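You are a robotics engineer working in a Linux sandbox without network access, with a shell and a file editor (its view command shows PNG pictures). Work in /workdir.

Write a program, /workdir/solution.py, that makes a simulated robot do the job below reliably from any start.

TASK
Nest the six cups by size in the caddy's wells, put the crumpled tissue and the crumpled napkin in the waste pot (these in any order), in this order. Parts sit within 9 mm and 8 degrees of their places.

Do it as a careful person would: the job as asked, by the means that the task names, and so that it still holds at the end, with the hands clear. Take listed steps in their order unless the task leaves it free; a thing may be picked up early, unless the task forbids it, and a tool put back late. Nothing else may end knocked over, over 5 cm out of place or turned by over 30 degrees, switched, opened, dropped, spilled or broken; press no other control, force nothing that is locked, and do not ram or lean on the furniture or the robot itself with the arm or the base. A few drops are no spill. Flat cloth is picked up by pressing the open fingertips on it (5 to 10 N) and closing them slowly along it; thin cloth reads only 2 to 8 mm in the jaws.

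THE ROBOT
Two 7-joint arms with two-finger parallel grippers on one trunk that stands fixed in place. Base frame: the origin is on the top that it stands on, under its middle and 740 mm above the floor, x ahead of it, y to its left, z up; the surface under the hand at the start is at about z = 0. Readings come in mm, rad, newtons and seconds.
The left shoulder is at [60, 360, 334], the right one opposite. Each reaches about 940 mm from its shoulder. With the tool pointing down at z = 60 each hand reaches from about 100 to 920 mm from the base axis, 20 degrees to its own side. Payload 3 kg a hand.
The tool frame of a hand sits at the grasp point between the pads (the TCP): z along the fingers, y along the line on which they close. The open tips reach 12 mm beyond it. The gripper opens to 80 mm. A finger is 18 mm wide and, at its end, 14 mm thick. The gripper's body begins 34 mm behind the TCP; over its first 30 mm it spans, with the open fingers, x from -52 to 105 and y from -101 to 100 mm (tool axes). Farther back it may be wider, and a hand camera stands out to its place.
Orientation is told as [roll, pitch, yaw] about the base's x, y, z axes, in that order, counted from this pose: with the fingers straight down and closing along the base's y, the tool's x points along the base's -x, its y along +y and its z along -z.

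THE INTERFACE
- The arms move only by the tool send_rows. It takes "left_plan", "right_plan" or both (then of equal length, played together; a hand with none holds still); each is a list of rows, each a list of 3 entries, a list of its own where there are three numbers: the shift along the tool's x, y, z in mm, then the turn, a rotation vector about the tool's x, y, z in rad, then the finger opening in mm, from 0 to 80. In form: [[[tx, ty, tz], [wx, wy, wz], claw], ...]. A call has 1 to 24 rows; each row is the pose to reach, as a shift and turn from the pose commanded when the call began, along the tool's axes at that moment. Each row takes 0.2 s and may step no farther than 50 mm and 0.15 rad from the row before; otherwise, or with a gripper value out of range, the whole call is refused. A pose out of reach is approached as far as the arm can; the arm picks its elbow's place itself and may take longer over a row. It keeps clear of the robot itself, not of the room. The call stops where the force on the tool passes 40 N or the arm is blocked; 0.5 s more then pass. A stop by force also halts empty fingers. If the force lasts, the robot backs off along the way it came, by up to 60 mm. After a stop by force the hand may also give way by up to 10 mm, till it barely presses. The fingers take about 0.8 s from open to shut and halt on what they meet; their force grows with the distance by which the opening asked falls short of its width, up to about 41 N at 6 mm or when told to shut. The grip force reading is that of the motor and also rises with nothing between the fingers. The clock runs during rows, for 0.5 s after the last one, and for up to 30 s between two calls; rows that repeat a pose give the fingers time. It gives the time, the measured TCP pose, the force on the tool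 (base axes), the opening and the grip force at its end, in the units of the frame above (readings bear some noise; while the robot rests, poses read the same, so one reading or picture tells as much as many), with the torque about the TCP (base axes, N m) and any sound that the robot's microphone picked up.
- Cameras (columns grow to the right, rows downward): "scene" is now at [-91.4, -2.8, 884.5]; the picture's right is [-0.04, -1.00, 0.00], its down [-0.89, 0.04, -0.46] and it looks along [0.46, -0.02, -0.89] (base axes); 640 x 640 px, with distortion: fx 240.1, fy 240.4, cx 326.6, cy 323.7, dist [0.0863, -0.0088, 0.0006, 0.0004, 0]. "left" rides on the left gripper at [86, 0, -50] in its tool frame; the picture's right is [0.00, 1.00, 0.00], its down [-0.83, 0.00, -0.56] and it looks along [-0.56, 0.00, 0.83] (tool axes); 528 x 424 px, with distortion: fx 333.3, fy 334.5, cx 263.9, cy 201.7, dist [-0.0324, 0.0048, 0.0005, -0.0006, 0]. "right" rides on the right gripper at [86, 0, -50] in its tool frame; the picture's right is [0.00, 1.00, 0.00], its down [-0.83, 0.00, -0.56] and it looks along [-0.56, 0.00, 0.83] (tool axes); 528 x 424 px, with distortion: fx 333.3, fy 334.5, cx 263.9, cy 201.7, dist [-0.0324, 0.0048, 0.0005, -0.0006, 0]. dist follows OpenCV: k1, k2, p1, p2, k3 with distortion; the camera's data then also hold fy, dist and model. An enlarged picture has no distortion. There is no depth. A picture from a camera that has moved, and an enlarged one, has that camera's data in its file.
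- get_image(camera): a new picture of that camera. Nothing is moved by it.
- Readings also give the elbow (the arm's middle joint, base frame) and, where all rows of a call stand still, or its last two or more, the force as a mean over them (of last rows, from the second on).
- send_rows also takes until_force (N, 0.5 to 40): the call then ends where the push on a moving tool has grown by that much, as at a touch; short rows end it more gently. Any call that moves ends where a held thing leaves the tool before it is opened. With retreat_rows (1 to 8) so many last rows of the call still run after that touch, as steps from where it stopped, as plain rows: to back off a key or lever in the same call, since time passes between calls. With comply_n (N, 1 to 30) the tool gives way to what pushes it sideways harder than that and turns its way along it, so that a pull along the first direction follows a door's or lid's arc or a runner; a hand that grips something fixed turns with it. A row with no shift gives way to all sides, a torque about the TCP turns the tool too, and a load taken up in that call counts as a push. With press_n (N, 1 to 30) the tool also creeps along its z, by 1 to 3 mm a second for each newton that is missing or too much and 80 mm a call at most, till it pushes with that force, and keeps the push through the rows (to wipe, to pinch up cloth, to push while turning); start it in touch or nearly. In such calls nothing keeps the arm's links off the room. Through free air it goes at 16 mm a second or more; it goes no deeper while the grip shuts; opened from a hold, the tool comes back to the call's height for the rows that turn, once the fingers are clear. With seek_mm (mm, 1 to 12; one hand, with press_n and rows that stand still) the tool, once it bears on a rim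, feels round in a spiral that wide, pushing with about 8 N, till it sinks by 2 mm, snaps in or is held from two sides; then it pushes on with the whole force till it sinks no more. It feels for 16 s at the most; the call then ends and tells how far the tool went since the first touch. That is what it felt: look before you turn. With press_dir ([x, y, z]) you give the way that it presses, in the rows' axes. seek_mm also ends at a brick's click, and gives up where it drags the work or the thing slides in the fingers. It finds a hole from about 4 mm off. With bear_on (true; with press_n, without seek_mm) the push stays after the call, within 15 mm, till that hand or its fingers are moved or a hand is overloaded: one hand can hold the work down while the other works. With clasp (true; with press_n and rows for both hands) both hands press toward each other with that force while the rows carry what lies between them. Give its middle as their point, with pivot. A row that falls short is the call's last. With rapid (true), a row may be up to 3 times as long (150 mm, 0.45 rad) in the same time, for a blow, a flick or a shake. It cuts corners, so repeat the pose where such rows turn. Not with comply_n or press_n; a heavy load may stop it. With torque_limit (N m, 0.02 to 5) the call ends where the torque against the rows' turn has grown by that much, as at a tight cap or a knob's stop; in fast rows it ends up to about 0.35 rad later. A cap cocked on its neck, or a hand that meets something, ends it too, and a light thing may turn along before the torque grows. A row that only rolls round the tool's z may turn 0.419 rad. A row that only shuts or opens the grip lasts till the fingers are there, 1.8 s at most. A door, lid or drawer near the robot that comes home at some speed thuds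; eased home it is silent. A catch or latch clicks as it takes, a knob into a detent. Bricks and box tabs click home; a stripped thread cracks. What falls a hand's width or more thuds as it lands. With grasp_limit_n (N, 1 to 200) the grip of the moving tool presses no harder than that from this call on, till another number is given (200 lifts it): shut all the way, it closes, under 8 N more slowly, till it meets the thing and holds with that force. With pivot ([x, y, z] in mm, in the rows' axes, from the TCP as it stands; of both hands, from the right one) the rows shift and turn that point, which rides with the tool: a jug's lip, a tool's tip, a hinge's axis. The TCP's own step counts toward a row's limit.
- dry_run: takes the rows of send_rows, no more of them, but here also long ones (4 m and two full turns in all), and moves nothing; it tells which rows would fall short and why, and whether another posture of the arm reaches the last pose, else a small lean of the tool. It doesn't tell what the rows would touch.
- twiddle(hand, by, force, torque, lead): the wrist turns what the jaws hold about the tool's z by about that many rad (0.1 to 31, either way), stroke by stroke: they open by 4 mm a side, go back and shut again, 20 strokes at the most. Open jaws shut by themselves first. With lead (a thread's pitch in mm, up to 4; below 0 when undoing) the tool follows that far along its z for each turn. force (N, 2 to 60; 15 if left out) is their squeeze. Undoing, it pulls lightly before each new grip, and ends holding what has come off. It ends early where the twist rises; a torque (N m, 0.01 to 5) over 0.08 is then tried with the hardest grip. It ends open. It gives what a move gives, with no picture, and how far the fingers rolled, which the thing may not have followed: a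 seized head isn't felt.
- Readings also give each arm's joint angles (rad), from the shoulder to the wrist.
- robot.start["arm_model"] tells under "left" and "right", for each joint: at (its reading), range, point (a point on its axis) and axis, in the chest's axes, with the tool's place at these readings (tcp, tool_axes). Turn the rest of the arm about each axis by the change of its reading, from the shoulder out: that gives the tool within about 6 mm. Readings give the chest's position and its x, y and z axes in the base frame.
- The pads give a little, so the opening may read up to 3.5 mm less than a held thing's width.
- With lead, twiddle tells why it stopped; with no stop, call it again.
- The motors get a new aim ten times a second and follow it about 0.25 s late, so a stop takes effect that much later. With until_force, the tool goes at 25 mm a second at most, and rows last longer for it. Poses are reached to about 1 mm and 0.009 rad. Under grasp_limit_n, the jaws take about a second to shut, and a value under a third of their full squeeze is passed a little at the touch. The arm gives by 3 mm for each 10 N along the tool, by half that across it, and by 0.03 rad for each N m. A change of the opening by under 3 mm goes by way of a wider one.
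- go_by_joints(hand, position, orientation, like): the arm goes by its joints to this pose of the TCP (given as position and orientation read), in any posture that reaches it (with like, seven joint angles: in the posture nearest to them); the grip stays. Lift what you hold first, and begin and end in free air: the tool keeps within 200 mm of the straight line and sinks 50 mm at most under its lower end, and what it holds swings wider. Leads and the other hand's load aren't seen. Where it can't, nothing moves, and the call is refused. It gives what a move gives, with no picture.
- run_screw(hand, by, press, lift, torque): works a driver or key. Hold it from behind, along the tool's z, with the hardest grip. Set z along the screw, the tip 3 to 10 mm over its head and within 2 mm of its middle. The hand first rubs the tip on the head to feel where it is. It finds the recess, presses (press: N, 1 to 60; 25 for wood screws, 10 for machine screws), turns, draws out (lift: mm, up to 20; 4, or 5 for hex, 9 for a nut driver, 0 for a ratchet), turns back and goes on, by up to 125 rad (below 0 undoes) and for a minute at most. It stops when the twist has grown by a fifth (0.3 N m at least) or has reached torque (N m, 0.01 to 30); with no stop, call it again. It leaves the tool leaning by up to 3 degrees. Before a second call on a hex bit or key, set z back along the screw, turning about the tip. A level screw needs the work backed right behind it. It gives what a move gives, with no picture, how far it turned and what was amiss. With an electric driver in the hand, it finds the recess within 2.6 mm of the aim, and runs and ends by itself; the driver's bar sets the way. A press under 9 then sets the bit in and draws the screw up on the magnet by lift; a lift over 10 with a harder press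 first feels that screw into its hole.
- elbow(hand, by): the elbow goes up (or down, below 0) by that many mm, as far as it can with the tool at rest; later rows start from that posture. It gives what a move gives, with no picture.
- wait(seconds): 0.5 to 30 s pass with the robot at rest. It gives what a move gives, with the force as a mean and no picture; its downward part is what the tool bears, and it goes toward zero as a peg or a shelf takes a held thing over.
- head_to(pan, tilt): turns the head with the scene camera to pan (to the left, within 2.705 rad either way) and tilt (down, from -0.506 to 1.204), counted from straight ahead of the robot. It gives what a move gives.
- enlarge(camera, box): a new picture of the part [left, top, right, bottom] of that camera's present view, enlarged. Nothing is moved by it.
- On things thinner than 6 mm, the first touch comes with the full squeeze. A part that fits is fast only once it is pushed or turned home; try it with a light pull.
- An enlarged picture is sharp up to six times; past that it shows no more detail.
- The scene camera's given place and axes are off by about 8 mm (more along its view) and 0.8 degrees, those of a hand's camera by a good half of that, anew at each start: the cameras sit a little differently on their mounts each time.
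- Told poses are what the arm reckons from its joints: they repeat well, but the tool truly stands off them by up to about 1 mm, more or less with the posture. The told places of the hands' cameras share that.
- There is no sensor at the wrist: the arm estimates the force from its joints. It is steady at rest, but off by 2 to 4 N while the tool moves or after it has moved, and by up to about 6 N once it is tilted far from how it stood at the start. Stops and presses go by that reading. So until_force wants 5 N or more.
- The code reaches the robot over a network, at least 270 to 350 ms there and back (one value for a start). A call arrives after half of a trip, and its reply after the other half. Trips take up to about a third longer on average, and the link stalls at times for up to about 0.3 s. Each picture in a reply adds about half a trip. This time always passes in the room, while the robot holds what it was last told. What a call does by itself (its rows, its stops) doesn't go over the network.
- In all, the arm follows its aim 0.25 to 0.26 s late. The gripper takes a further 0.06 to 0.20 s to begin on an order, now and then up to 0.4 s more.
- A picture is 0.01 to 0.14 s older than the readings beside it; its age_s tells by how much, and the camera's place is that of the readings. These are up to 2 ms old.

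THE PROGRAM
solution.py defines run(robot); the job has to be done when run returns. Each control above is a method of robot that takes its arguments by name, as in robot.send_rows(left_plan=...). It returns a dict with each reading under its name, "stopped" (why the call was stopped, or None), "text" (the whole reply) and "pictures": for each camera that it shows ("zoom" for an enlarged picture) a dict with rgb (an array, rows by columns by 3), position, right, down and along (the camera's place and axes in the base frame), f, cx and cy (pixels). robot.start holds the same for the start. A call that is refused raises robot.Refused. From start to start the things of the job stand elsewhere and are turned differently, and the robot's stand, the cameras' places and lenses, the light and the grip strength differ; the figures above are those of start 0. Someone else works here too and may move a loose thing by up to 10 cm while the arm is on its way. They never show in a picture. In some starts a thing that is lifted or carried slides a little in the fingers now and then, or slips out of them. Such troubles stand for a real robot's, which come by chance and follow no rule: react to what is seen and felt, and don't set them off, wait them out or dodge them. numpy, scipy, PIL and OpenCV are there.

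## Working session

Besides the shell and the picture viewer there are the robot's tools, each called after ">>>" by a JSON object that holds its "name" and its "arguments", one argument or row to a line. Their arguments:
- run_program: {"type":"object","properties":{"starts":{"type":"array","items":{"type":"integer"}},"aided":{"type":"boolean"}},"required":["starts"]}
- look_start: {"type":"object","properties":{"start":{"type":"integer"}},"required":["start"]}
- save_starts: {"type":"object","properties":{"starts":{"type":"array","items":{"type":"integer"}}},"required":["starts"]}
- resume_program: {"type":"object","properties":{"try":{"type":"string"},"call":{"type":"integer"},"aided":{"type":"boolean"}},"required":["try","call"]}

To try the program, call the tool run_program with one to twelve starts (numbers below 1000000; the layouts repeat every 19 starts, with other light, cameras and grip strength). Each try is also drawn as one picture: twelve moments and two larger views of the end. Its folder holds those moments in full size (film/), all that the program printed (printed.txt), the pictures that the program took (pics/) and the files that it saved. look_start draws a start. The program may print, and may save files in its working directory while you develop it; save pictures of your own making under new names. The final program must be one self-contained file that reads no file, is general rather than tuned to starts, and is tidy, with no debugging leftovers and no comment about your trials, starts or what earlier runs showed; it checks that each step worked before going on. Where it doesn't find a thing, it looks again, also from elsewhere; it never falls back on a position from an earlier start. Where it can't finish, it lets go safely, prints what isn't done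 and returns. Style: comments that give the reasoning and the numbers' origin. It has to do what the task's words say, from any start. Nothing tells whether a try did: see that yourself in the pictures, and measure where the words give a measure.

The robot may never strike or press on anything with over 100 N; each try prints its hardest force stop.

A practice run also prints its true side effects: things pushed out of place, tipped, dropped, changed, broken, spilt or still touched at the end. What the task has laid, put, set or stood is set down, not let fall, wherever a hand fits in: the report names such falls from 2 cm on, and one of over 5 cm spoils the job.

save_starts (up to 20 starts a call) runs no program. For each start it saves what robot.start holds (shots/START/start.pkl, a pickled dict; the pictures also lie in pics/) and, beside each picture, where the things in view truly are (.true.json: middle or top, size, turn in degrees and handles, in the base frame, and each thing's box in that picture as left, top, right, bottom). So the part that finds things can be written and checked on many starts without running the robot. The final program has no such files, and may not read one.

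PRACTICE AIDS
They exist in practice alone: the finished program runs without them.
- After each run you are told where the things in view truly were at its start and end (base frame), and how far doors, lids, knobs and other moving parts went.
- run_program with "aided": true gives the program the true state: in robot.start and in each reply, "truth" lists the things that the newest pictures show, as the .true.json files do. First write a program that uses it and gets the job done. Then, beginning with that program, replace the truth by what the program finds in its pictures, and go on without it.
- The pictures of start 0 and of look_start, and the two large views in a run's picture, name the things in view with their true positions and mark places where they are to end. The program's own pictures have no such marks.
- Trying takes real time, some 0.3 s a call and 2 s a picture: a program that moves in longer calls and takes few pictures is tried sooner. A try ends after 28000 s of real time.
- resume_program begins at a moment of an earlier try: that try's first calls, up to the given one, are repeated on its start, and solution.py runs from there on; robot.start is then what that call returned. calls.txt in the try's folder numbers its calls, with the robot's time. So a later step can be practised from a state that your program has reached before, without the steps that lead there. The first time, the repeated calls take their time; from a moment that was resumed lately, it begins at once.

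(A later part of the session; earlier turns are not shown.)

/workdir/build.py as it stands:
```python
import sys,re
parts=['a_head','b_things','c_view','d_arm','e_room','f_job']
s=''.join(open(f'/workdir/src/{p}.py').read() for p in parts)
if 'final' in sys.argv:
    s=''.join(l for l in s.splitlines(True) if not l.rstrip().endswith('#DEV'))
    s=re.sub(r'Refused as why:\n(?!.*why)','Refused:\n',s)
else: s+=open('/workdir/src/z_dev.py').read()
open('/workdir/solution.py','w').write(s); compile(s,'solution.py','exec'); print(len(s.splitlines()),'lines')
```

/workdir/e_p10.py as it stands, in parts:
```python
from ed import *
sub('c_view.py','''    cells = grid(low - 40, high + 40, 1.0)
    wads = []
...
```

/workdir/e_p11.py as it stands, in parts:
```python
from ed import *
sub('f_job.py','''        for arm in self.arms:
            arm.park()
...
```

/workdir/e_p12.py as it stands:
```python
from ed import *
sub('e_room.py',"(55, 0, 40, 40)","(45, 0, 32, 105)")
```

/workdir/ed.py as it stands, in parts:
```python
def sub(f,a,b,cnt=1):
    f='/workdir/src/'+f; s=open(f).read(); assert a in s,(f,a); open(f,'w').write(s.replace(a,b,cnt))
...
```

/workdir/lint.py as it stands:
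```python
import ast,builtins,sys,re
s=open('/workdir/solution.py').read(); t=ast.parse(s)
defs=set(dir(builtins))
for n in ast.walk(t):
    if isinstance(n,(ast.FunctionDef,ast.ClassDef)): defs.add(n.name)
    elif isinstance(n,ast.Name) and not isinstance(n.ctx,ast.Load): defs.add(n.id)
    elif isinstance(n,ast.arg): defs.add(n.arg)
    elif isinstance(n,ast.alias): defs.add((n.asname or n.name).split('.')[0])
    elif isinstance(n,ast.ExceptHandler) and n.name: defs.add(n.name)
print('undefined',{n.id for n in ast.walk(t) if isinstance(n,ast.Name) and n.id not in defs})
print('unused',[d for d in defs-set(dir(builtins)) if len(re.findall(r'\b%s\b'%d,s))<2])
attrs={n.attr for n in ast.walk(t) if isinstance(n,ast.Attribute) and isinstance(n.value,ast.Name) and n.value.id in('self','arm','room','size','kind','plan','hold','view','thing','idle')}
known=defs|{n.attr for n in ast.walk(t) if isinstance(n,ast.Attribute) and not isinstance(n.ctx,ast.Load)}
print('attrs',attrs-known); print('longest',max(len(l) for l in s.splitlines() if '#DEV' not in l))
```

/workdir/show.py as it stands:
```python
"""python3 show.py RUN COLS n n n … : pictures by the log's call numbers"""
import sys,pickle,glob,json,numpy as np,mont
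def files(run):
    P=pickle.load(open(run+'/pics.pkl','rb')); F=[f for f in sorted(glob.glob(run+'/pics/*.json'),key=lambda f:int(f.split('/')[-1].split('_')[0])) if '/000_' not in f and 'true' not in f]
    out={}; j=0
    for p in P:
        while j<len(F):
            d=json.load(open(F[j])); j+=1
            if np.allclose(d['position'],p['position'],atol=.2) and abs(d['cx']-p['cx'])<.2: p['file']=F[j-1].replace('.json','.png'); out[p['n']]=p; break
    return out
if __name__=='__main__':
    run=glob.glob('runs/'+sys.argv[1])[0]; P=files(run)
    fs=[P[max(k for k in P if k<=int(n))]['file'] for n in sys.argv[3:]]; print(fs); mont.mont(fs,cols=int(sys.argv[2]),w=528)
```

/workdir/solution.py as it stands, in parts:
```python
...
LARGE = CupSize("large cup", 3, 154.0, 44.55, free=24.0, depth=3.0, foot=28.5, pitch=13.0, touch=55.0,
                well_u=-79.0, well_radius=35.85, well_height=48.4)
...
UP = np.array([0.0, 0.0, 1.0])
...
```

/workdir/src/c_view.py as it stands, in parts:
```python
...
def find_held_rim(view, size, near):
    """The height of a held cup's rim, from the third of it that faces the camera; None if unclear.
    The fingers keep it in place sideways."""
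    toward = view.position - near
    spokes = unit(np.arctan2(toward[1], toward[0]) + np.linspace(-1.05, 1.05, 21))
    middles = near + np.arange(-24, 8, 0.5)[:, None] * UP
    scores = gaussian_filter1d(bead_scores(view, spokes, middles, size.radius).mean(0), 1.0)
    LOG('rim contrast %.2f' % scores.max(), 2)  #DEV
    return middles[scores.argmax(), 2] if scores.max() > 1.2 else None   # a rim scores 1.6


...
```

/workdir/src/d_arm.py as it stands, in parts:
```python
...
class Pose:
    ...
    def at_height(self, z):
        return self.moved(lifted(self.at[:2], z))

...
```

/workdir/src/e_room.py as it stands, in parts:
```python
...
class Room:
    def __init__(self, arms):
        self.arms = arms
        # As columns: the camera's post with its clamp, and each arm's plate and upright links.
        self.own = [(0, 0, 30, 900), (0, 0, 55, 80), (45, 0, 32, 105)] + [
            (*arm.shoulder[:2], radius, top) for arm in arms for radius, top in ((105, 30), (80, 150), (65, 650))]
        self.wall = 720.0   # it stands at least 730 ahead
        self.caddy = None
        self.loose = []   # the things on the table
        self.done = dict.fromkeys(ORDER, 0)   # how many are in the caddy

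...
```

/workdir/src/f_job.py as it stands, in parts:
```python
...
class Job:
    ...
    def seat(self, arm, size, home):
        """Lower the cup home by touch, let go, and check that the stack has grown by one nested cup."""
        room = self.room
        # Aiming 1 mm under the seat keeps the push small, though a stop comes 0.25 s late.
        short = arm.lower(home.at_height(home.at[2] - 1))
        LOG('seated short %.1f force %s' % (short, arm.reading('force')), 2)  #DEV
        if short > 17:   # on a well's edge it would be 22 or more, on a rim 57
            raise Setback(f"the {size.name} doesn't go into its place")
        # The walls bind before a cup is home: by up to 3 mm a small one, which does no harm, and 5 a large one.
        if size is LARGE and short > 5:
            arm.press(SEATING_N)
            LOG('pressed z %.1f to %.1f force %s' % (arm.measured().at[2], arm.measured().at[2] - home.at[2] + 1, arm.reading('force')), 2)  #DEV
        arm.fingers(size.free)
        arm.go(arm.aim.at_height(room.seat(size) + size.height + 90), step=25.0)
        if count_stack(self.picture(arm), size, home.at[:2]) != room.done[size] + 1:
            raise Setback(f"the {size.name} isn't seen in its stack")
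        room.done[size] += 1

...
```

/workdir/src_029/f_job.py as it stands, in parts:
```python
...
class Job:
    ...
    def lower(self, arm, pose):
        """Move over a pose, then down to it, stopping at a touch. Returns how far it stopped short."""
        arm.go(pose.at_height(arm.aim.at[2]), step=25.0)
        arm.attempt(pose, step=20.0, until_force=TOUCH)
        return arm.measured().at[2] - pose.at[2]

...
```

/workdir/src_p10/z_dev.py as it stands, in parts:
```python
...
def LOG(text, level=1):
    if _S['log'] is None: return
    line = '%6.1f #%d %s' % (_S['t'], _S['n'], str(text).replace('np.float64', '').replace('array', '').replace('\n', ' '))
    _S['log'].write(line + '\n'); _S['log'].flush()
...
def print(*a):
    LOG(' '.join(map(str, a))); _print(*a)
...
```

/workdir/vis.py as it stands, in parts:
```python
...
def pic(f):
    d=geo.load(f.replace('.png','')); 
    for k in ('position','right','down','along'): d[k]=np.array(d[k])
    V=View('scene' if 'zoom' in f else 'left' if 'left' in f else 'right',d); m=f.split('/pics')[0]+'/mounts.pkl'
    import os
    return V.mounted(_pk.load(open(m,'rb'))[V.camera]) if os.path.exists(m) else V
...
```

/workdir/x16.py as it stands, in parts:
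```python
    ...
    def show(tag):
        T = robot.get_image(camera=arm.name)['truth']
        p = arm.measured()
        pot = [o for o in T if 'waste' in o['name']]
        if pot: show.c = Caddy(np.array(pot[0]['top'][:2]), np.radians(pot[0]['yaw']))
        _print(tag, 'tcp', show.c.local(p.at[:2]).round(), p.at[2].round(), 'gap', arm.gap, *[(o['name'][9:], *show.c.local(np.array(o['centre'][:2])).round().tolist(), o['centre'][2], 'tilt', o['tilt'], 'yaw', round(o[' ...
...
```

```bash
cd /workdir; grep -v "score\|contrast\|dry left\|dry right\|hold slid\|searching" runs/069_start5534/log.txt | cut -c1-175 | sed -n '9,60p'
```

```text
 679.9 #43 pot gap 33.2 z 53.0 short 1.0 off [-0.4  0.1  0. ]
 686.8 #48 pot change [2943, 2237, 1767, 1342]
 702.0 #54 survey caddy [187. -82.] -176 err None p[96 10]
 710.9 #71 plan right paper wad at [96. 10.] cost 46.8 pick yaw 1.31 lean 0.45 room 18 place yaw 3.21 lean [0.12 0.3 ] z 62 room 7 refusals 15 spot None
 723.9 #74 wad core 1.00
 723.9 #74 seen paper wad [95.5  9.5] err None
 735.4 #97 short right goal [95.5  9.5 52. ] now [95.6  9.8 59.8]: None
 736.4 #98 short right goal [95.5  9.5 52. ] now [95.7  9.6 59.9]: None
 736.4 #98 move setback: the right arm stopped short (out of reach)
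 737.4 #99 Setback: the right arm stopped short (out of reach).
 749.0 #105 survey caddy [187. -82.] -176 err None p[96 10]
 756.5 #120 plan right paper wad at [96. 10.] cost 45.4 pick yaw 4.45 lean -0.45 room 10 place yaw 3.21 lean [0.  0.3] z 57 room 8 refusals 13 spot None
 775.5 #124 short right goal [123.5 114.  250. ] now [121.8 105.9 250.4]: None
 776.5 #125 short right goal [123.5 114.  250. ] now [121.7 105.6 250.5]: None
 776.5 #126 wad core 0.00
 776.5 #126 move setback: the paper wad is no longer where it was
 778.8 #127 Setback: the paper wad is no longer where it was.
 791.1 #132 survey caddy [187. -82.] -176 err None p[100   8]
 791.1 #146 plan right paper wad at [100.   8.] cost 31.1 pick yaw 1.31 lean 0.30 room 10 place yaw 1.57 lean [0.   0.45] z 17 room 33 refusals 13 spot [440.   0.]
 806.7 #149 wad core 1.00
 806.7 #149 seen paper wad [100.    8.5] err None
 806.7 #158 plan right paper wad at [100.   8.] cost 31.1 pick yaw 1.31 lean 0.30 room 10 place yaw 1.57 lean [0.   0.45] z 17 room 33 refusals 8 spot [440.   0.]
 814.6 #161 seen paper wad [98.5  4.5] err None
 817.0 #163 short right goal [98.5  4.5 16.6] now [100.4   8.   56.6]: None
 817.0 #163 move setback: the fingers don't get down beside the wad
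 818.1 #164 Setback: the fingers don't get down beside the wad.
 829.7 #170 survey caddy [187. -82.] -176 err None p[96  9]
 836.5 #185 plan right paper wad at [96.  9.] cost 47.1 pick yaw 4.45 lean -0.45 room 10 place yaw 3.21 lean [0.  0.3] z 57 room 8 refusals 13 spot None
 855.7 #189 short right goal [124.5 113.5 250. ] now [123.3 106.5 249.7]: None
 856.8 #190 short right goal [124.5 113.5 250. ] now [123.1 106.3 249.8]: None
 856.8 #191 wad core 0.00
 856.8 #191 move setback: the paper wad is no longer where it was
 859.2 #192 Setback: the paper wad is no longer where it was.
 930.1 #225 survey caddy [187. -82.] -176 err None p[98 14]
 930.1 #249 plan right paper wad at [98. 14.] cost 36.0 pick yaw 1.05 lean 0.60 room 9 place yaw 0.00 lean [0.  0.3] z 17 room 39 refusals 23 spot [440.   0.]
 945.8 #252 seen paper wad [93.5  7. ] err None
 957.1 #275 seen paper wad [100.   -0.5] err None
 957.1 #275 move setback: there is no room round the paper wad
 958.5 #276 Setback: there is no room round the paper wad.
 970.2 #282 survey caddy [187. -82.] -176 err None p[100   0]
 985.6 #356 Setback: no arm has a clear way to a paper wad.
 985.6 #358 survey caddy [187. -82.] -176 err None p[102   8]
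1010.5 #371 plan right paper wad at [102.   8.] cost 43.7 pick yaw 4.45 lean -0.45 room 10 place yaw 3.21 lean [0.  0.3] z 57 room 8 refusals 11 spot None
1029.5 #375 short right goal [129.5 112.5 250. ] now [128.2 106.6 250.3]: None
1030.5 #376 short right goal [129.5 112.5 250. ] now [128.1 106.4 250.4]: None
1030.5 #377 wad core 0.00
1030.5 #377 move setback: the paper wad is no longer where it was
1032.7 #378 Setback: the paper wad is no longer where it was.
1045.4 #381 Not done: only 1 of the 2 paper wads are in the caddy.
1045.4 #381 The job could not be finished and checked.
```

```bash
cd /workdir; python3 build.py; grep -h "spread gap" runs/06[6-8]*/log.txt | awk '$5>40{print $5}' | sort -n | uniq -c | tr '\n' ';'; echo; grep -B16 "seated short 25.3" runs/068_start10543/log.txt | grep -v "score\|contrast\|dry" | cut -c1-200 | head -12; grep -h "seated short" runs/06[3-8]*/log.txt | awk '$5>12' | head; python3 show.py 068_start10543 2 157 159
```

```text
1557 lines
      1 51.3;      1 53.0;      1 53.3;      4 53.4;      9 53.5;      8 53.6;      4 53.7;     14 53.8;     10 53.9;     13 54.0;      9 54.1;     20 54.2;      8 54.3;      6 54.4;      6 54.5;      5 54.6;      1 54.7;
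 288.6 #143 plan right large cup at [ 390. -243.] cost 0.6 pick yaw 0.52 lean 0.15 room 124 place yaw 0.52 lean [0.   0.15] z 166 room 44 refusals 0 spot None
 297.8 #145 ring again ((1.0), (44.6)) of 1.00
 297.8 #145 seen large cup [ 388.3 -242.1] err None
 302.2 #148 ring again ((0.69), (44.3)) of 0.69
 302.2 #148 seen large cup [ 387.  -242.5] err None
 312.3 #152 spread gap 53.6 bias 0.5
 314.6 #154 hold slid 0.5 gap 53.6
 320.9 #157 hold slid 0.0 gap 53.6
 320.9 #157 mouth (([250.2,  67.3]), ([-2.4,  1.6]), (0.0), (0.6))
 323.8 #159 hold slid 0.5 gap 53.6
 323.8 #159 mouth (([250.3,  67.2]), ([ 0.1, -0.1]), (0.5), (0.48))
 327.7 #161 short right goal [250.2  67.3 165.4] now [250.8  67.5 190.7]: stopped in row 3 (right hand): the force on the tool changed by as much as was asked; the commanded pose now lies on the row's
 256.8 #124 seated short 15.8 force [-1.7 -1.9  1. ]
 327.7 #161 seated short 25.3 force [-1.   0.3 -1.2]
['runs/068_start10543/pics/190_right.png', 'runs/068_start10543/pics/192_right.png']
```

View /workdir/m.png

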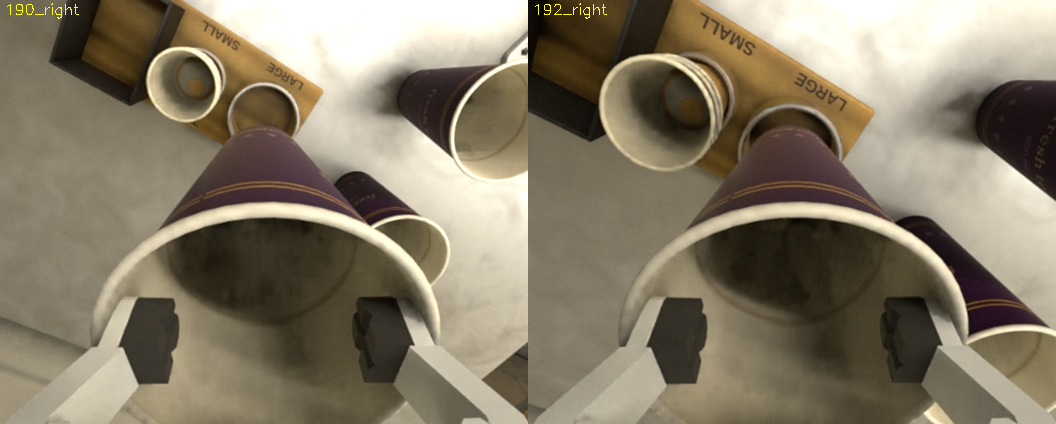

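```bash
cd /workdir; f=$(grep -l "seated short 15.8" runs/06[3-8]*/log.txt); echo $f; grep -B4 -A6 "seated short 15.8" $f | grep -v "score\|contrast\|dry" | cut -c1-160; grep -h "seated short" runs/06[6-8]*/log.txt | awk '{print int($5)}' | sort -n | uniq -c | tr '\n' ';'; grep -n "^161 " runs/068_start10543/calls.txt;  grep -n "^160 " runs/068_start10543/calls.txt
```

```text
runs/066_start410/log.txt
 251.7 #122 hold slid 0.0 gap 22.4
 251.7 #122 mouth (([292.7,  51.4]), ([-1.6,  0.2]), (0.5), (0.61))
 256.8 #124 short left goal [294.4  51.2  97.6] now [294.   51.2 113.4]: stopped in row 5 (left hand): the force on the tool changed by as much as was asked; th
 256.8 #124 seated short 15.8 force [-1.7 -1.9  1. ]
 260.5 #127 stack off [0.7 1.3] rim over [19. 10.  1.]
 272.9 #133 survey caddy [294.  49.] -94 err None l[ 384 -170] l[580 200] l[355 305] p[ 433 -354] p[344 424]
 272.9 #134 plan right large cup at [ 384. -170.] cost 0.4 pick yaw 0.52 lean 0.00 room 115 place yaw 0.52 lean [0. 0.] z 165 room 75 refusals 0 spot None
 281.8 #136 ring again ((1.0), (44.8)) of 1.00
 281.8 #136 seen large cup [ 382.8 -170.8] err None
     28 0;     61 1;      7 2;     27 3;     18 4;     33 5;     20 6;     13 7;      6 8;      2 10;      1 15;      1 25;161:161 327.7 s send_rows
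160:160 325.5 s send_rows
```

```bash
cd /workdir; cat > e_p13.py <<'E'
from ed import *
sub('f_job.py','''        short = arm.lower(home.at_height(home.at[2] - 1))
        LOG(''','''        under = home.at_height(home.at[2] - 1)
        short = arm.lower(under)
        if short > 11:   # too early for binding; a brush on the way in ends the move too
            LOG('early stop %.1f' % short)  #DEV
            short = arm.lower(under)
        LOG(''')
sub('e_room.py',"the camera's post with its clamp,","the camera's post with its foot and bracket,")
E
python3 e_p13.py && python3 build.py && grep -n "camera's post with" src/e_room.py
```

```text
1561 lines
35:        # As columns: the camera's post with its foot and bracket, and each arm's plate and upright links.
```

>>> {"name": "run_program", "arguments": {
  "starts": [20007,20008,20009,20010,20011,20012,20013,20014,20015,20016,20021,20022]
}}

```text
start 20007: the program ran to its end; ended at 578 s after 290 calls; force stops 0; side effects: none; picture: runs/070_start20007/film.png
truly, at the start (base frame, mm): cup caddy middle [268.0, 17.0, 35.0], turned -105.0 degrees; small used cup middle [232.0, -232.0, 34.0], turned 120.0 degrees; small used cup middle [483.0, 203.0, 34.0], turned -9.0 degrees; small used cup middle [417.0, -82.0, 34.0], turned -69.0 degrees; large used cup middle [273.0, 249.0, 78.0], turned 168.0 degrees; large used cup middle [445.0, 329.0, 78.0], turned 38.0 degrees; large used cup middle [427.0, -258.0, 78.0], turned -11.0 degrees; crumpled tissue middle [282.0, -323.0, 14.0], turned 74.0 degrees; waste pot top [247.0, -61.0, 14.0], turned -105.0 degrees; crumpled napkin middle [263.0, 416.0, 12.0], turned -51.0 degrees
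truly, at the end (base frame, mm): cup caddy middle [268.0, 17.0, 35.0], turned -105.0 degrees; small used cup middle [267.0, 19.0, 69.0], turned 29.0 degrees; small used cup middle [267.0, 19.0, 59.0], turned -63.0 degrees; small used cup middle [267.0, 19.0, 48.0], turned -67.0 degrees; large used cup middle [288.0, 94.0, 121.0], turned 168.0 degrees; large used cup middle [288.0, 94.0, 107.0], turned 39.0 degrees; large used cup middle [288.0, 94.0, 92.0], turned -10.0 degrees; crumpled tissue middle [257.0, -45.0, 29.0], turned -10.0 degrees; waste pot top [247.0, -61.0, 14.0], turned -105.0 degrees; crumpled napkin middle [242.0, -79.0, 26.0], turned -162.0 degrees
The job is done.

start 20008: the program ran to its end; ended at 653 s after 348 calls; force stops 0; side effects: none; picture: runs/070_start20008/film.png
truly, at the start (base frame, mm): cup caddy middle [325.0, -100.0, 35.0], turned -90.0 degrees; small used cup middle [167.0, -220.0, 34.0], turned 20.0 degrees; small used cup middle [591.0, -97.0, 34.0], turned 71.0 degrees; small used cup middle [444.0, -240.0, 34.0], turned -76.0 degrees; large used cup middle [163.0, 124.0, 78.0], turned -160.0 degrees; large used cup middle [533.0, 105.0, 78.0], turned 142.0 degrees; large used cup middle [340.0, -310.0, 78.0], turned -84.0 degrees; crumpled tissue middle [310.0, -413.0, 14.0], turned 25.0 degrees; waste pot top [325.0, -181.0, 14.0], turned -90.0 degrees; crumpled napkin middle [298.0, 326.0, 12.0], turned 133.0 degrees
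truly, at the end (base frame, mm): cup caddy middle [325.0, -100.0, 35.0], turned -90.0 degrees; small used cup middle [325.0, -99.0, 70.0], turned -86.0 degrees; small used cup middle [325.0, -99.0, 48.0], turned 70.0 degrees; small used cup middle [325.0, -99.0, 59.0], turned -78.0 degrees; large used cup middle [326.0, -21.0, 120.0], turned 155.0 degrees; large used cup middle [326.0, -21.0, 92.0], turned 140.0 degrees; large used cup middle [326.0, -21.0, 105.0], turned -40.0 degrees; crumpled tissue middle [325.0, -166.0, 46.0], turned 73.0 degrees; waste pot top [325.0, -181.0, 14.0], turned -90.0 degrees; crumpled napkin middle [326.0, -198.0, 26.0], turned 38.0 degrees
The job is done.

start 20009: the program ran to its end; ended at 685 s after 357 calls; force stops 0; side effects: none; picture: runs/070_start20009/film.png
truly, at the start (base frame, mm): cup caddy middle [314.0, -122.0, 35.0], turned -94.0 degrees; small used cup middle [191.0, -242.0, 34.0], turned -31.0 degrees; small used cup middle [532.0, -53.0, 34.0], turned 80.0 degrees; small used cup middle [442.0, -85.0, 34.0], turned -173.0 degrees; large used cup middle [208.0, 155.0, 78.0], turned 44.0 degrees; large used cup middle [475.0, 122.0, 78.0], turned 106.0 degrees; large used cup middle [488.0, -292.0, 78.0], turned 83.0 degrees; crumpled tissue middle [352.0, -359.0, 14.0], turned -58.0 degrees; waste pot top [308.0, -203.0, 14.0], turned -94.0 degrees; crumpled napkin middle [387.0, 287.0, 12.0], turned -100.0 degrees
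truly, at the end (base frame, mm): cup caddy middle [314.0, -122.0, 35.0], turned -94.0 degrees; small used cup middle [313.0, -123.0, 68.0], turned -105.0 degrees; small used cup middle [313.0, -123.0, 57.0], turned 170.0 degrees; small used cup middle [313.0, -123.0, 48.0], turned -172.0 degrees; large used cup middle [319.0, -43.0, 117.0], turned 15.0 degrees; large used cup middle [319.0, -43.0, 104.0], turned 105.0 degrees; large used cup middle [319.0, -43.0, 92.0], turned 86.0 degrees; crumpled tissue middle [304.0, -186.0, 35.0], turned 67.0 degrees; waste pot top [308.0, -203.0, 14.0], turned -94.0 degrees; crumpled napkin middle [307.0, -216.0, 26.0], turned -150.0 degrees
Setback: the small cup is no longer where it was.
The job is done.

start 20010: the program ran to its end; ended at 624 s after 301 calls; force stops 0; side effects: none; picture: runs/070_start20010/film.png
truly, at the start (base frame, mm): cup caddy middle [278.0, -61.0, 35.0], turned -103.0 degrees; small used cup middle [356.0, -318.0, 34.0], turned 103.0 degrees; small used cup middle [419.0, -111.0, 34.0], turned 69.0 degrees; small used cup middle [525.0, -75.0, 34.0], turned -83.0 degrees; large used cup middle [130.0, 159.0, 78.0], turned -41.0 degrees; large used cup middle [473.0, 106.0, 78.0], turned -110.0 degrees; large used cup middle [502.0, -288.0, 78.0], turned -4.0 degrees; crumpled tissue middle [263.0, -433.0, 14.0], turned 112.0 degrees; waste pot top [260.0, -140.0, 14.0], turned -103.0 degrees; crumpled napkin middle [401.0, 310.0, 12.0], turned 35.0 degrees
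truly, at the end (base frame, mm): cup caddy middle [278.0, -61.0, 35.0], turned -103.0 degrees; small used cup middle [276.0, -60.0, 69.0], turned 118.0 degrees; small used cup middle [276.0, -60.0, 48.0], turned 63.0 degrees; small used cup middle [276.0, -60.0, 58.0], turned -84.0 degrees; large used cup middle [297.0, 16.0, 119.0], turned -56.0 degrees; large used cup middle [297.0, 16.0, 105.0], turned -110.0 degrees; large used cup middle [297.0, 16.0, 92.0], turned -3.0 degrees; crumpled tissue middle [266.0, -119.0, 33.0], turned -114.0 degrees; waste pot top [260.0, -140.0, 14.0], turned -103.0 degrees; crumpled napkin middle [255.0, -151.0, 26.0], turned -99.0 degrees
The job is done.

start 20011: the program ran to its end; ended at 603 s after 301 calls; force stops 0; side effects: none; picture: runs/070_start20011/film.png
truly, at the start (base frame, mm): cup caddy middle [312.0, -26.0, 35.0], turned -114.0 degrees; small used cup middle [111.0, -125.0, 34.0], turned 1.0 degrees; small used cup middle [557.0, -3.0, 34.0], turned -108.0 degrees; small used cup middle [513.0, -135.0, 34.0], turned 75.0 degrees; large used cup middle [132.0, 98.0, 78.0], turned 74.0 degrees; large used cup middle [502.0, 182.0, 78.0], turned -177.0 degrees; large used cup middle [394.0, -298.0, 78.0], turned -29.0 degrees; crumpled tissue middle [256.0, -205.0, 14.0], turned -140.0 degrees; waste pot top [279.0, -100.0, 14.0], turned -114.0 degrees; crumpled napkin middle [233.0, 301.0, 12.0], turned -124.0 degrees
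truly, at the end (base frame, mm): cup caddy middle [313.0, -25.0, 35.0], turned -114.0 degrees; small used cup middle [313.0, -25.0, 67.0], turned 2.0 degrees; small used cup middle [313.0, -25.0, 58.0], turned -106.0 degrees; small used cup middle [313.0, -25.0, 48.0], turned 75.0 degrees; large used cup middle [346.0, 47.0, 105.0], turned 76.0 degrees; large used cup middle [346.0, 47.0, 92.0], turned -176.0 degrees; large used cup middle [346.0, 47.0, 120.0], turned -30.0 degrees; crumpled tissue middle [294.0, -87.0, 30.0], turned 42.0 degrees; waste pot top [280.0, -99.0, 14.0], turned -114.0 degrees; crumpled napkin middle [270.0, -115.0, 26.0], turned 115.0 degrees
The job is done.

start 20012: the program ran to its end; ended at 666 s after 363 calls; force stops 0; side effects: none; picture: runs/070_start20012/film.png
truly, at the start (base frame, mm): cup caddy middle [186.0, -82.0, 35.0], turned -176.0 degrees; small used cup middle [110.0, -220.0, 34.0], turned 123.0 degrees; small used cup middle [388.0, -30.0, 34.0], turned -132.0 degrees; small used cup middle [459.0, -134.0, 34.0], turned 111.0 degrees; large used cup middle [294.0, 131.0, 78.0], turned -64.0 degrees; large used cup middle [484.0, 158.0, 78.0], turned 151.0 degrees; large used cup middle [354.0, -257.0, 78.0], turned 164.0 degrees; crumpled tissue middle [210.0, -266.0, 14.0], turned 164.0 degrees; waste pot top [105.0, -87.0, 14.0], turned -176.0 degrees; crumpled napkin middle [215.0, 268.0, 12.0], turned 54.0 degrees
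truly, at the end (base frame, mm): cup caddy middle [186.0, -82.0, 35.0], turned -176.0 degrees; small used cup middle [186.0, -84.0, 71.0], turned -26.0 degrees; small used cup middle [186.0, -84.0, 48.0], turned -133.0 degrees; small used cup middle [186.0, -84.0, 60.0], turned 108.0 degrees; large used cup middle [266.0, -77.0, 121.0], turned -63.0 degrees; large used cup middle [266.0, -77.0, 92.0], turned 150.0 degrees; large used cup middle [266.0, -77.0, 105.0], turned 167.0 degrees; crumpled tissue middle [125.0, -82.0, 44.0], turned -9.0 degrees; waste pot top [105.0, -87.0, 14.0], turned -176.0 degrees; crumpled napkin middle [107.0, -90.0, 26.0], turned 103.0 degrees
The job is done.

start 20013: the program ran to its end; ended at 567 s after 292 calls; force stops 0; side effects: none; picture: runs/070_start20013/film.png
truly, at the start (base frame, mm): cup caddy middle [321.0, -12.0, 35.0], turned 64.0 degrees; small used cup middle [122.0, -90.0, 34.0], turned 176.0 degrees; small used cup middle [513.0, 49.0, 34.0], turned -127.0 degrees; small used cup middle [486.0, -134.0, 34.0], turned 34.0 degrees; large used cup middle [106.0, 141.0, 78.0], turned -134.0 degrees; large used cup middle [577.0, 172.0, 78.0], turned 170.0 degrees; large used cup middle [332.0, -246.0, 78.0], turned 146.0 degrees; waste pot top [357.0, 60.0, 14.0], turned 64.0 degrees; crumpled napkin middle [314.0, 345.0, 12.0], turned -117.0 degrees
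truly, at the end (base frame, mm): cup caddy middle [321.0, -12.0, 35.0], turned 64.0 degrees; small used cup middle [323.0, -11.0, 69.0], turned 162.0 degrees; small used cup middle [323.0, -11.0, 57.0], turned -117.0 degrees; small used cup middle [323.0, -11.0, 48.0], turned 46.0 degrees; large used cup middle [287.0, -83.0, 123.0], turned -162.0 degrees; large used cup middle [287.0, -83.0, 92.0], turned 168.0 degrees; large used cup middle [287.0, -83.0, 107.0], turned 148.0 degrees; crumpled tissue middle [361.0, 73.0, 28.0], turned 54.0 degrees; waste pot top [357.0, 61.0, 14.0], turned 64.0 degrees; crumpled napkin middle [353.0, 42.0, 30.0], turned -47.0 degrees
The job is done.

start 20014: the program ran to its end; ended at 650 s after 346 calls; force stops 0; side effects: none; picture: runs/070_start20014/film.png
truly, at the start (base frame, mm): cup caddy middle [283.0, 4.0, 35.0], turned -94.0 degrees; small used cup middle [164.0, -144.0, 34.0], turned -69.0 degrees; small used cup middle [427.0, -52.0, 34.0], turned -99.0 degrees; small used cup middle [531.0, -14.0, 34.0], turned -152.0 degrees; large used cup middle [198.0, 239.0, 78.0], turned -61.0 degrees; large used cup middle [631.0, 148.0, 78.0], turned -40.0 degrees; large used cup middle [434.0, -255.0, 78.0], turned -18.0 degrees; crumpled tissue middle [287.0, -258.0, 14.0], turned -148.0 degrees; waste pot top [277.0, -76.0, 14.0], turned -94.0 degrees; crumpled napkin middle [509.0, 236.0, 12.0], turned 122.0 degrees
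truly, at the end (base frame, mm): cup caddy middle [283.0, 4.0, 35.0], turned -94.0 degrees; small used cup middle [282.0, 6.0, 69.0], turned -145.0 degrees; small used cup middle [282.0, 6.0, 48.0], turned -99.0 degrees; small used cup middle [282.0, 6.0, 57.0], turned -152.0 degrees; large used cup middle [290.0, 84.0, 121.0], turned -61.0 degrees; large used cup middle [290.0, 84.0, 105.0], turned -10.0 degrees; large used cup middle [290.0, 84.0, 92.0], turned -18.0 degrees; crumpled tissue middle [278.0, -60.0, 49.0], turned -108.0 degrees; waste pot top [277.0, -76.0, 14.0], turned -94.0 degrees; crumpled napkin middle [276.0, -88.0, 26.0], turned 73.0 degrees
Setback: the large cup is no longer where it was.
The job is done.

start 20015: the program ran to its end; ended at 629 s after 340 calls; force stops 0; side effects: none; picture: runs/070_start20015/film.png
truly, at the start (base frame, mm): cup caddy middle [263.0, 58.0, 35.0], turned -88.0 degrees; small used cup middle [272.0, -240.0, 34.0], turned -179.0 degrees; small used cup middle [413.0, 139.0, 34.0], turned -71.0 degrees; small used cup middle [408.0, -85.0, 34.0], turned 35.0 degrees; large used cup middle [229.0, 326.0, 78.0], turned -122.0 degrees; large used cup middle [471.0, 273.0, 78.0], turned -89.0 degrees; large used cup middle [392.0, -212.0, 78.0], turned 92.0 degrees; crumpled tissue middle [258.0, -335.0, 14.0], turned 167.0 degrees; waste pot top [266.0, -23.0, 14.0], turned -88.0 degrees; crumpled napkin middle [360.0, 298.0, 12.0], turned 111.0 degrees
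truly, at the end (base frame, mm): cup caddy middle [263.0, 58.0, 35.0], turned -88.0 degrees; small used cup middle [262.0, 57.0, 71.0], turned 121.0 degrees; small used cup middle [262.0, 57.0, 48.0], turned -64.0 degrees; small used cup middle [262.0, 57.0, 59.0], turned 37.0 degrees; large used cup middle [260.0, 138.0, 123.0], turned -121.0 degrees; large used cup middle [260.0, 138.0, 107.0], turned -59.0 degrees; large used cup middle [260.0, 138.0, 92.0], turned 91.0 degrees; crumpled tissue middle [262.0, -5.0, 31.0], turned 64.0 degrees; waste pot top [266.0, -23.0, 14.0], turned -88.0 degrees; crumpled napkin middle [267.0, -39.0, 26.0], turned 24.0 degrees
The job is done.

start 20016: the program ran to its end; ended at 669 s after 335 calls; force stops 0; side effects: none; picture: runs/070_start20016/film.png
truly, at the start (base frame, mm): cup caddy middle [227.0, -39.0, 35.0], turned -94.0 degrees; small used cup middle [246.0, -251.0, 34.0], turned 82.0 degrees; small used cup middle [599.0, 18.0, 34.0], turned -10.0 degrees; small used cup middle [395.0, -7.0, 34.0], turned -177.0 degrees; large used cup middle [331.0, 190.0, 78.0], turned 168.0 degrees; large used cup middle [516.0, 264.0, 78.0], turned 152.0 degrees; large used cup middle [417.0, -206.0, 78.0], turned -99.0 degrees; crumpled tissue middle [378.0, -348.0, 14.0], turned 72.0 degrees; waste pot top [222.0, -120.0, 14.0], turned -94.0 degrees; crumpled napkin middle [366.0, 321.0, 12.0], turned 118.0 degrees
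truly, at the end (base frame, mm): cup caddy middle [227.0, -39.0, 35.0], turned -94.0 degrees; small used cup middle [226.0, -39.0, 66.0], turned 82.0 degrees; small used cup middle [226.0, -39.0, 57.0], turned -26.0 degrees; small used cup middle [226.0, -39.0, 48.0], turned 172.0 degrees; large used cup middle [234.0, 40.0, 105.0], turned 171.0 degrees; large used cup middle [234.0, 40.0, 118.0], turned 152.0 degrees; large used cup middle [234.0, 40.0, 92.0], turned -99.0 degrees; crumpled tissue middle [218.0, -102.0, 30.0], turned 79.0 degrees; waste pot top [222.0, -120.0, 14.0], turned -94.0 degrees; crumpled napkin middle [222.0, -137.0, 26.0], turned 25.0 degrees
Setback: the small cup is no longer where it was.
The job is done.

start 20021: the program ran to its end; ended at 666 s after 347 calls; force stops 0; side effects: none; picture: runs/070_start20021/film.png
truly, at the start (base frame, mm): cup caddy middle [231.0, -133.0, 35.0], turned -36.0 degrees; small used cup middle [224.0, -341.0, 34.0], turned 109.0 degrees; small used cup middle [469.0, -69.0, 34.0], turned -145.0 degrees; small used cup middle [569.0, -144.0, 34.0], turned 97.0 degrees; large used cup middle [329.0, 111.0, 78.0], turned -176.0 degrees; large used cup middle [570.0, 113.0, 78.0], turned -99.0 degrees; large used cup middle [443.0, -308.0, 78.0], turned 109.0 degrees; crumpled tissue middle [437.0, -421.0, 14.0], turned 63.0 degrees; waste pot top [296.0, -181.0, 14.0], turned -36.0 degrees; crumpled napkin middle [356.0, 299.0, 12.0], turned -36.0 degrees
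truly, at the end (base frame, mm): cup caddy middle [231.0, -133.0, 35.0], turned -36.0 degrees; small used cup middle [229.0, -134.0, 70.0], turned 19.0 degrees; large used cup middle [167.0, -87.0, 108.0], turned -179.0 degrees; large used cup middle [167.0, -87.0, 92.0], turned -102.0 degrees; large used cup middle [167.0, -87.0, 120.0], turned 109.0 degrees; crumpled tissue middle [282.0, -169.0, 32.0], turned -60.0 degrees; waste pot top [296.0, -181.0, 14.0], turned -36.0 degrees; crumpled napkin middle [310.0, -192.0, 26.0], turned -29.0 degrees
The job is done.

start 20022: the program ran to its end; ended at 572 s after 295 calls; force stops 0; side effects: none; picture: runs/070_start20022/film.png
truly, at the start (base frame, mm): cup caddy middle [201.0, 43.0, 35.0], turned 22.0 degrees; small used cup middle [189.0, -162.0, 34.0], turned -175.0 degrees; small used cup middle [531.0, 61.0, 34.0], turned 26.0 degrees; small used cup middle [425.0, -2.0, 34.0], turned -105.0 degrees; large used cup middle [292.0, 288.0, 78.0], turned -108.0 degrees; large used cup middle [511.0, 219.0, 78.0], turned -83.0 degrees; large used cup middle [465.0, -253.0, 78.0], turned 67.0 degrees; crumpled tissue middle [193.0, -263.0, 14.0], turned 140.0 degrees; waste pot top [276.0, 73.0, 14.0], turned 22.0 degrees; crumpled napkin middle [322.0, 447.0, 12.0], turned -49.0 degrees
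truly, at the end (base frame, mm): cup caddy middle [201.0, 43.0, 35.0], turned 22.0 degrees; small used cup middle [201.0, 41.0, 69.0], turned 139.0 degrees; large used cup middle [128.0, 13.0, 120.0], turned -44.0 degrees; large used cup middle [128.0, 13.0, 108.0], turned -49.0 degrees; large used cup middle [128.0, 13.0, 92.0], turned 72.0 degrees; crumpled tissue middle [256.0, 59.0, 30.0], turned 130.0 degrees; waste pot top [276.0, 73.0, 14.0], turned 22.0 degrees; crumpled napkin middle [293.0, 80.0, 26.0], turned -29.0 degrees
The job is done.
```

```bash
cd /workdir; for r in 036_start202 043_start203 046_start221 053_start224 052_start17; do echo == $r; grep -B3 -A1 -m1 "STOP.*left the tool" runs/$r/log.txt | grep -v "score\|dry" | cut -c1-140;  tail -1 runs/$r/printed.txt; done
```

```text
== 036_start202
 602.6 #351 plan right paper wad at [ 232. -329.] cost 14.5 pick yaw -0.26 lean 0.60 room 26 place yaw 0.66 lean [0.  0.3] z 57 room 10 refu
 608.1 #354 seen paper wad [ 234. -328.] err None
 614.1 #357 wad gap 40.8
 620.0 #359 STOP send_rows stopped in row 11 (right hand): the held thing left the tool; the commanded pose is now the measured one
 620.0 #359 TEXT time_s: 620.0 left_position: [531.2, 650.1, 533.8] left_orientation: [0.0, -0.005, 0.826] left_force: [-0.8, -0.9, 0.5] lef
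The job could not be finished and checked.
== 043_start203
35 F 30 yaw 0.15 lean 0.6 39.5 [39.5, 39.5, 39.5, 39.5, 39.5, 39.5]  28.5
== 046_start221
 601.2 #347 plan right paper wad at [ 231. -331.] cost 13.5 pick yaw 0.26 lean 0.60 room 22 place yaw 0.74 lean [0.  0.3] z 57 room 10 refus
 606.8 #350 seen paper wad [ 232. -329.] err None
 613.3 #353 wad gap 31.7
 619.8 #355 STOP send_rows stopped in row 12 (right hand): the held thing left the tool; the commanded pose is now the measured one
 619.8 #355 TEXT time_s: 619.8 left_position: [531.5, 648.5, 533.2] left_orientation: [-0.002, -0.003, 0.829] left_force: [-0.7, -2.2, -2.1]
The job could not be finished and checked.
== 053_start224
 536.0 #270 plan right paper wad at [ 192. -269.] cost 25.6 pick yaw 0.26 lean 0.60 room 18 place yaw 0.36 lean [0.  0.3] z 57 room 10 refus
 543.4 #273 seen paper wad [ 195. -264.] err None
 550.3 #278 wad gap 39.1 alike 0.97 
 552.5 #279 STOP send_rows stopped in row 3 (right hand): the held thing left the tool; the commanded pose is now the measured one
 552.5 #279 short right goal [ 195.3 -263.9  250. ] now [ 197.9 -264.3   47.4]: stopped in row 3 (right hand): the held thing left the tool;
The job is done.
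== 052_start17
 333.9 #203 seen paper wad [ 404.5 -364. ] err [ 1.5 -2. ]
 336.9 #205 plan right paper wad at [ 404. -364.] cost 17.0 pick yaw -0.79 lean 0.30 room 11 place yaw -0.79 lean [0.  0.3] z 17 room 11 ref
 342.5 #208 seen paper wad [ 403.5 -362.5] err [ 0.5 -0.5]
 349.7 #212 STOP send_rows stopped in row 1 (right hand): the held thing left the tool; the commanded pose is now the measured one
 349.7 #212 short right goal [ 403.5 -362.3   16.8] now [ 403.5 -362.2   16.7]: stopped in row 1 (right hand): the held thing left the tool;
```

```bash
cd /workdir; python3 - <<'E'
import glob,re
rows=[]
for f in sorted(glob.glob('runs/05[3-9]*/log.txt')+glob.glob('runs/06[2-8]*/log.txt')+glob.glob('runs/070*/log.txt')):
    lean=g=None; out=[]; slid=[]
    for l in open(f):
        m=re.search(r'plan \w+ paper wad.*pick yaw \S+ lean (\S+)',l)
        if m and g is None: lean=float(m[1])
        m=re.search(r'wad gap (\S+)',l)
        if m: g=float(m[1])
        m=re.search(r'pot gap (\S+)',l)
        if m and g: out.append((lean,g,float(m[1])-g)); g=None
        if 'left the tool' in l and g: out.append((lean,g,-99)); g=None
        if 'survey' in l: g=None
        m=re.search(r'hold slid (-?[\d.]+)',l)
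        if m: slid.append(float(m[1]))
    rows.append((f[5:-8],out,max(slid or [0])))
import numpy as np
A=np.array([o for r in rows for o in r[1]])
print(len(rows),len(A))
for L in sorted(set(A[:,0])): B=A[A[:,0]==L]; print(L,len(B),'changed',(abs(B[:,2])>0.5).sum(),'lost',(B[:,2]<-50).sum())
print([(r[0],[(o[0],round(o[2],1)) for o in r[1]],r[2]) for r in rows if any(abs(o[2])>0.5 for o in r[1]) or r[2]>2.6])
E
```

```text
108 205
-0.3 2 changed 0 lost 0
-0.15 1 changed 1 lost 0
0.0 31 changed 1 lost 0
0.15 31 changed 3 lost 0
0.3 43 changed 3 lost 0
0.45 47 changed 4 lost 0
0.6 46 changed 2 lost 2
0.75 4 changed 0 lost 0
[('053_start222', [(0.15, 0.0), (0.0, 0.0)], 3.0), ('053_start224', [(0.45, -0.2), (0.6, -99), (0.6, 0.0)], 0.5), ('054_start301', [(0.3, 0.0), (0.45, -0.9)], 1.0), ('059_start307', [(0.15, 0.0), (0.45, 0.0)], 18.0), ('059_start313', [(0.3, -0.8), (-0.15, -1.3)], 1.0), ('059_start319', [(0.45, 0.0), (0.6, 0.0)], 3.0), ('062_start433', [(0.45, 0.0), (0.6, 0.0)], 3.5), ('062_start452', [(0.45, 0.0), (0.6, 0.0)], 6.0), ('063_start400', [(0.45, 0.0), (0.45, 0.0)], 16.0), ('063_start406', [(0.0, -0.2), (0.0, -0.8)], 6.5), ('063_start408', [(0.3, 0.0), (0.3, -0.9)], 1.0), ('063_start409', [(0.15, -1.9), (0.6, 0.0)], 0.5), ('063_start490', [(0.45, 0.0), (0.6, 0.0)], 4.5), ('066_start412', [(0.15, -0.2), (0.3, 0.0)], 3.0), ('066_start509', [(0.45, 0.0), (0.6, 0.0)], 3.0), ('067_start526', [(0.15, 0.0), (0.0, -0.3)], 3.0), ('067_start529', [(0.3, -2.1), (0.45, -0.7)], 1.5), ('068_start10543', [(0.15, -0.7), (0.3, -0.2)], 16.5), ('068_start11549', [(0.45, 0.0), (0.3, 0.0)], 3.0), ('068_start5534', [(0.6, -99), (0.6, 0.0)], 1.5), ('070_start20007', [(0.45, -0.1), (0.3, -0.5)], 3.0), ('070_start20008', [(0.45, -0.6), (-0.3, 0.0)], 1.0), ('070_start20010', [(0.15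, 0.0), (0.45, -3.2)], 0.5), ('070_start20013', [(0.15, -0.8), (0.45, 0.0)], 1.5)]
```

```bash
cd /workdir; for r in 068_start10543 063_start400; do grep -B5 -A7 "hold slid 1[0-9]" runs/$r/log.txt | grep -v "score\|dry" | cut -c1-130; echo; done; grep -h "early stop" runs/070*/log.txt
```

```text
 460.1 #224 rim contrast 1.26
 460.1 #224 spread gap 53.6 bias 0.0
 462.3 #226 rim contrast 1.27
 462.3 #226 hold slid 0.0 gap 53.6
 467.5 #229 rim contrast 1.21
 467.5 #229 hold slid 16.5 gap 53.6
 467.5 #229 mouth (([249.1,  67.2]), ([-3.5,  0.8]), (0.0), (0.49))
 469.1 #231 rim contrast 1.17
 469.1 #231 hold slid None gap 53.6
 469.1 #231 mouth (([249.1,  67.1]), ([ 0. , -0.1]), (0.0), (0.47))
 477.9 #233 seated short -0.2 force [ 0.7  0.9 -0.2]
 481.8 #236 stack off [-0.4 -0.4] rim over [ 13.   0. -13.]

 461.9 #251 rim contrast 1.52
 461.9 #251 spread gap 54.5 bias -0.5
 464.2 #253 rim contrast 1.53
 464.2 #253 hold slid 0.0 gap 54.5
 470.2 #256 rim contrast 1.30
 470.2 #256 hold slid 16.0 gap 54.5
 470.2 #256 mouth (([326.1, -19.6]), ([-1.9,  0.5]), (0.5), (0.56))
 471.8 #258 rim contrast 1.33
 471.8 #258 hold slid 0.5 gap 54.5
 471.8 #258 mouth (([325.7, -19.1]), ([-0.4,  0.5]), (0.75), (0.57))
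 480.3 #260 seated short 0.1 force [ 1.2 -1.4  1.8]
 484.0 #263 stack off [-1.8 -0.7] rim over [26.8 13.8  0.8]
```

```bash
cd /workdir; for r in 059_start307 062_start452 063_start406 063_start490 062_start433; do echo $r; grep -E "spread gap|hold slid|seated short|rim contrast" runs/$r/log.txt | cut -d' ' -f3- | awk '{sub(/^#[0-9]+ /,""); printf "%s | ", $0} /seated/{print ""}' | sed 's/ force \[[^]]*\]//; s/hold slid/s/g; s/rim contrast/c/g' | grep -E "s -?([3-9]|1[0-9])\." | cut -c1-230; done; grep -h "hold slid" runs/06*/log.txt runs/070*/log.txt | awk '{print $5}' | sort -n | uniq -c | tr '\n' ';' | tr -s ' '
```

```text
059_start307
c 1.33 | spread gap 53.8 bias 1.0 | c 1.36 | s 0.5 gap 53.8 | c 1.31 | s 18.0 gap 53.8 | c 1.40 | s -1.0 gap 53.8 | seated short 0.5 | 
c 1.35 | spread gap 51.2 bias 5.5 | c 1.38 | s 0.0 gap 53.4 | c 1.38 | s 1.5 gap 53.8 | c 1.28 | s -1.5 gap 53.8 | seated short 2.2 | 
062_start452
c 1.74 | spread gap 53.9 bias 2.0 | c 1.73 | s 0.0 gap 53.9 | c 1.65 | s 6.0 gap 53.9 | c 1.64 | s -3.0 gap 53.9 | seated short 1.3 | 
063_start406
c 1.31 | spread gap 22.1 bias 3.0 | c 1.28 | s -3.5 gap 22.1 | c 1.29 | s 6.5 gap 22.1 | c 1.42 | s 0.0 gap 22.1 | seated short 0.4 | 
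063_start490
c 1.69 | spread gap 54.1 bias 1.0 | c 1.71 | s -0.5 gap 54.1 | c 1.58 | s -3.0 gap 54.1 | c 1.76 | s 4.5 gap 54.1 | seated short 4.9 | 
c 1.71 | spread gap 53.9 bias -1.5 | c 1.68 | s 0.5 gap 53.9 | c 1.62 | s 2.5 gap 53.9 | c 1.70 | s -3.0 gap 53.9 | seated short 9.7 | 
062_start433
c 1.73 | spread gap 54.2 bias -0.5 | c 1.70 | s 0.5 gap 54.2 | c 1.63 | s 3.5 gap 54.2 | c 1.70 | s -2.5 gap 54.2 | seated short 7.9 | 
 1 -3.5; 5 -3.0; 5 -2.5; 7 -2.0; 10 -1.5; 59 -1.0; 263 -0.5; 448 0.0; 50 None; 245 0.5; 98 1.0; 26 1.5; 10 2.0; 7 2.5; 5 3.0; 1 3.5; 1 4.5; 1 6.0; 1 6.5; 1 16.0; 1 16.5;
```

```bash
cd /workdir; cat > e_p14.py <<'E'
from ed import *
sub('c_view.py',"    middles = near + np.arange(-24, 8, 0.5)[:, None] * UP\n",
"    # Any lower, it would be off the fingertips; and 16 under it, a large cup has a stripe that looks alike.\n    middles = near + np.arange(-12, 8, 0.5)[:, None] * UP\n")
E
python3 e_p14.py; cat > t52.py <<'E'
from vis import *
import vis, show
for run,ns in (('068_start10543',(229,231)),('063_start400',(256,258))):
    P=show.files('runs/'+run)
    for n in ns:
        V=pic(P[n]['file']); tcp=np.array(P[n]['rep'][V.camera+'_position'])
        z=find_held_rim(V,LARGE,tcp+2*UP); print(run,n,z and round(z-tcp[2]-2,1))
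E
python3 t52.py; python3 build.py final; python3 lint.py; grep -n "DEV\|LOG\|CHECK\|_pk\|SPY" solution.py; grep -n -i "trial\|earlier\|run \|start" solution.py | grep -v "start, goal\|robot.start" | head -20
```

```text
1470 lines
undefined set()
unused []
attrs set()
longest 120
604:        It only ranks candidates; dry_run has the last word."""
629:        pose = start.toward(goal, share)
630:        least = min(330.0, apart(start.at, self.shoulder), apart(goal.at, self.shoulder))
666:        turn = abs(goal.yaw - start.yaw) + np.linalg.norm(goal.lean - start.lean)
680:            start = self.aim
683:            if self.reply["stopped"] or np.linalg.norm(self.aim.at - start.at) < 10:
1125:        """Park the other arm, and dry-run a plan: the pick or place that the arm can't follow, else None."""Traceback (most recent call last):
  File "/workdir/t52.py", line 6, in <module>
    V=pic(P[n]['file']); tcp=np.array(P[n]['rep'][V.camera+'_position'])
                                      ~~~~~~~~~~~^^^^^^^^^^^^^^^^^^^^^^
KeyError: 'right_position'
```

```bash
cd /workdir; sed -i "s/tcp=np.array(P\[n\]\['rep'\]\[V.camera+'_position'\])/tcp=hand_pose(V)[0]/" t52.py; python3 t52.py; wc solution.py; awk 'prev=="" && $0=="" && pp=="" {print "3 blanks at " NR} {pp=prev; prev=$0}' solution.py | head; python3 -m pyflakes solution.py 2>&1 | head -5; sed -n '/def first_miss(self, \*goals)/,/def glide/p' solution.py; tail -12 solution.py
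```

```text
   rim contrast 1.41
068_start10543 229 -0.5
   rim contrast 1.42
068_start10543 231 -0.5
   rim contrast 1.67
063_start400 256 0.5
   rim contrast 1.67
063_start400 258 0.5
 1470  9899 77064 solution.py
python3.13: No module named pyflakes
    def first_miss(self, *goals):
        """The index of the first of these poses that the arm can't follow from where it is, else None."""
        poses, owners, last = [], [], self.aim
        for index, goal in enumerate(goals):
            count = 1 + int(max(apart(goal.at, last.at) / 200, abs(goal.yaw - last.yaw) / 1.4))
            poses += [self.between(last, goal, (i + 1) / count) for i in range(count)]
            owners += [index] * count
            last = goal
        try:
            text = self.robot.dry_run(**{f"{self.name}_plan": self.rows(poses)})["text"]
        except self.robot.Refused:
            return len(goals) - 1
        short = re.search(r"fall short\D*(\d+)", text)
        return owners[int(short[1]) - 1] if short else None

    def send(self, poses, **options):
        """Play one call's rows. True if the tool got to the last of them."""
        self.facing = None
        try:
            self.reply = self.robot.send_rows(**{f"{self.name}_plan": self.rows(poses)}, **options)
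        except self.robot.Refused as refusal:
            raise Setback(f"a move of the {self.name} arm was refused ({refusal})")
        goal, now = poses[-1], self.measured(poses[-1].yaw)
        arrived = (not self.reply["stopped"] and np.linalg.norm(now.at - goal.at) < 6
                   and abs(now.yaw - goal.yaw) + np.linalg.norm(now.lean - goal.lean) < 0.06)
        # Rows count from the commanded pose, which is not reported. After a stop it is the measured
        # one; otherwise half of the difference is taken over, so that no offset can build up.
        self.aim = goal.toward(now, 0.5) if arrived else self.measured((self.aim.yaw + goal.yaw) / 2)
        return arrived

    def glide(self, start, goal, step, **options):
            if checked or failures == PATIENCE:
                break
        for arm in self.arms:
            with suppress(Setback):
                arm.park()
        for kind in self.unfinished():
            print(f"Not done: only {self.room.done[kind]} of the {kind.count} {kind.name}s are in the caddy.")
        print("The job is done." if checked else "The job could not be finished and checked.")


def run(robot):
    Job(robot).work()
```

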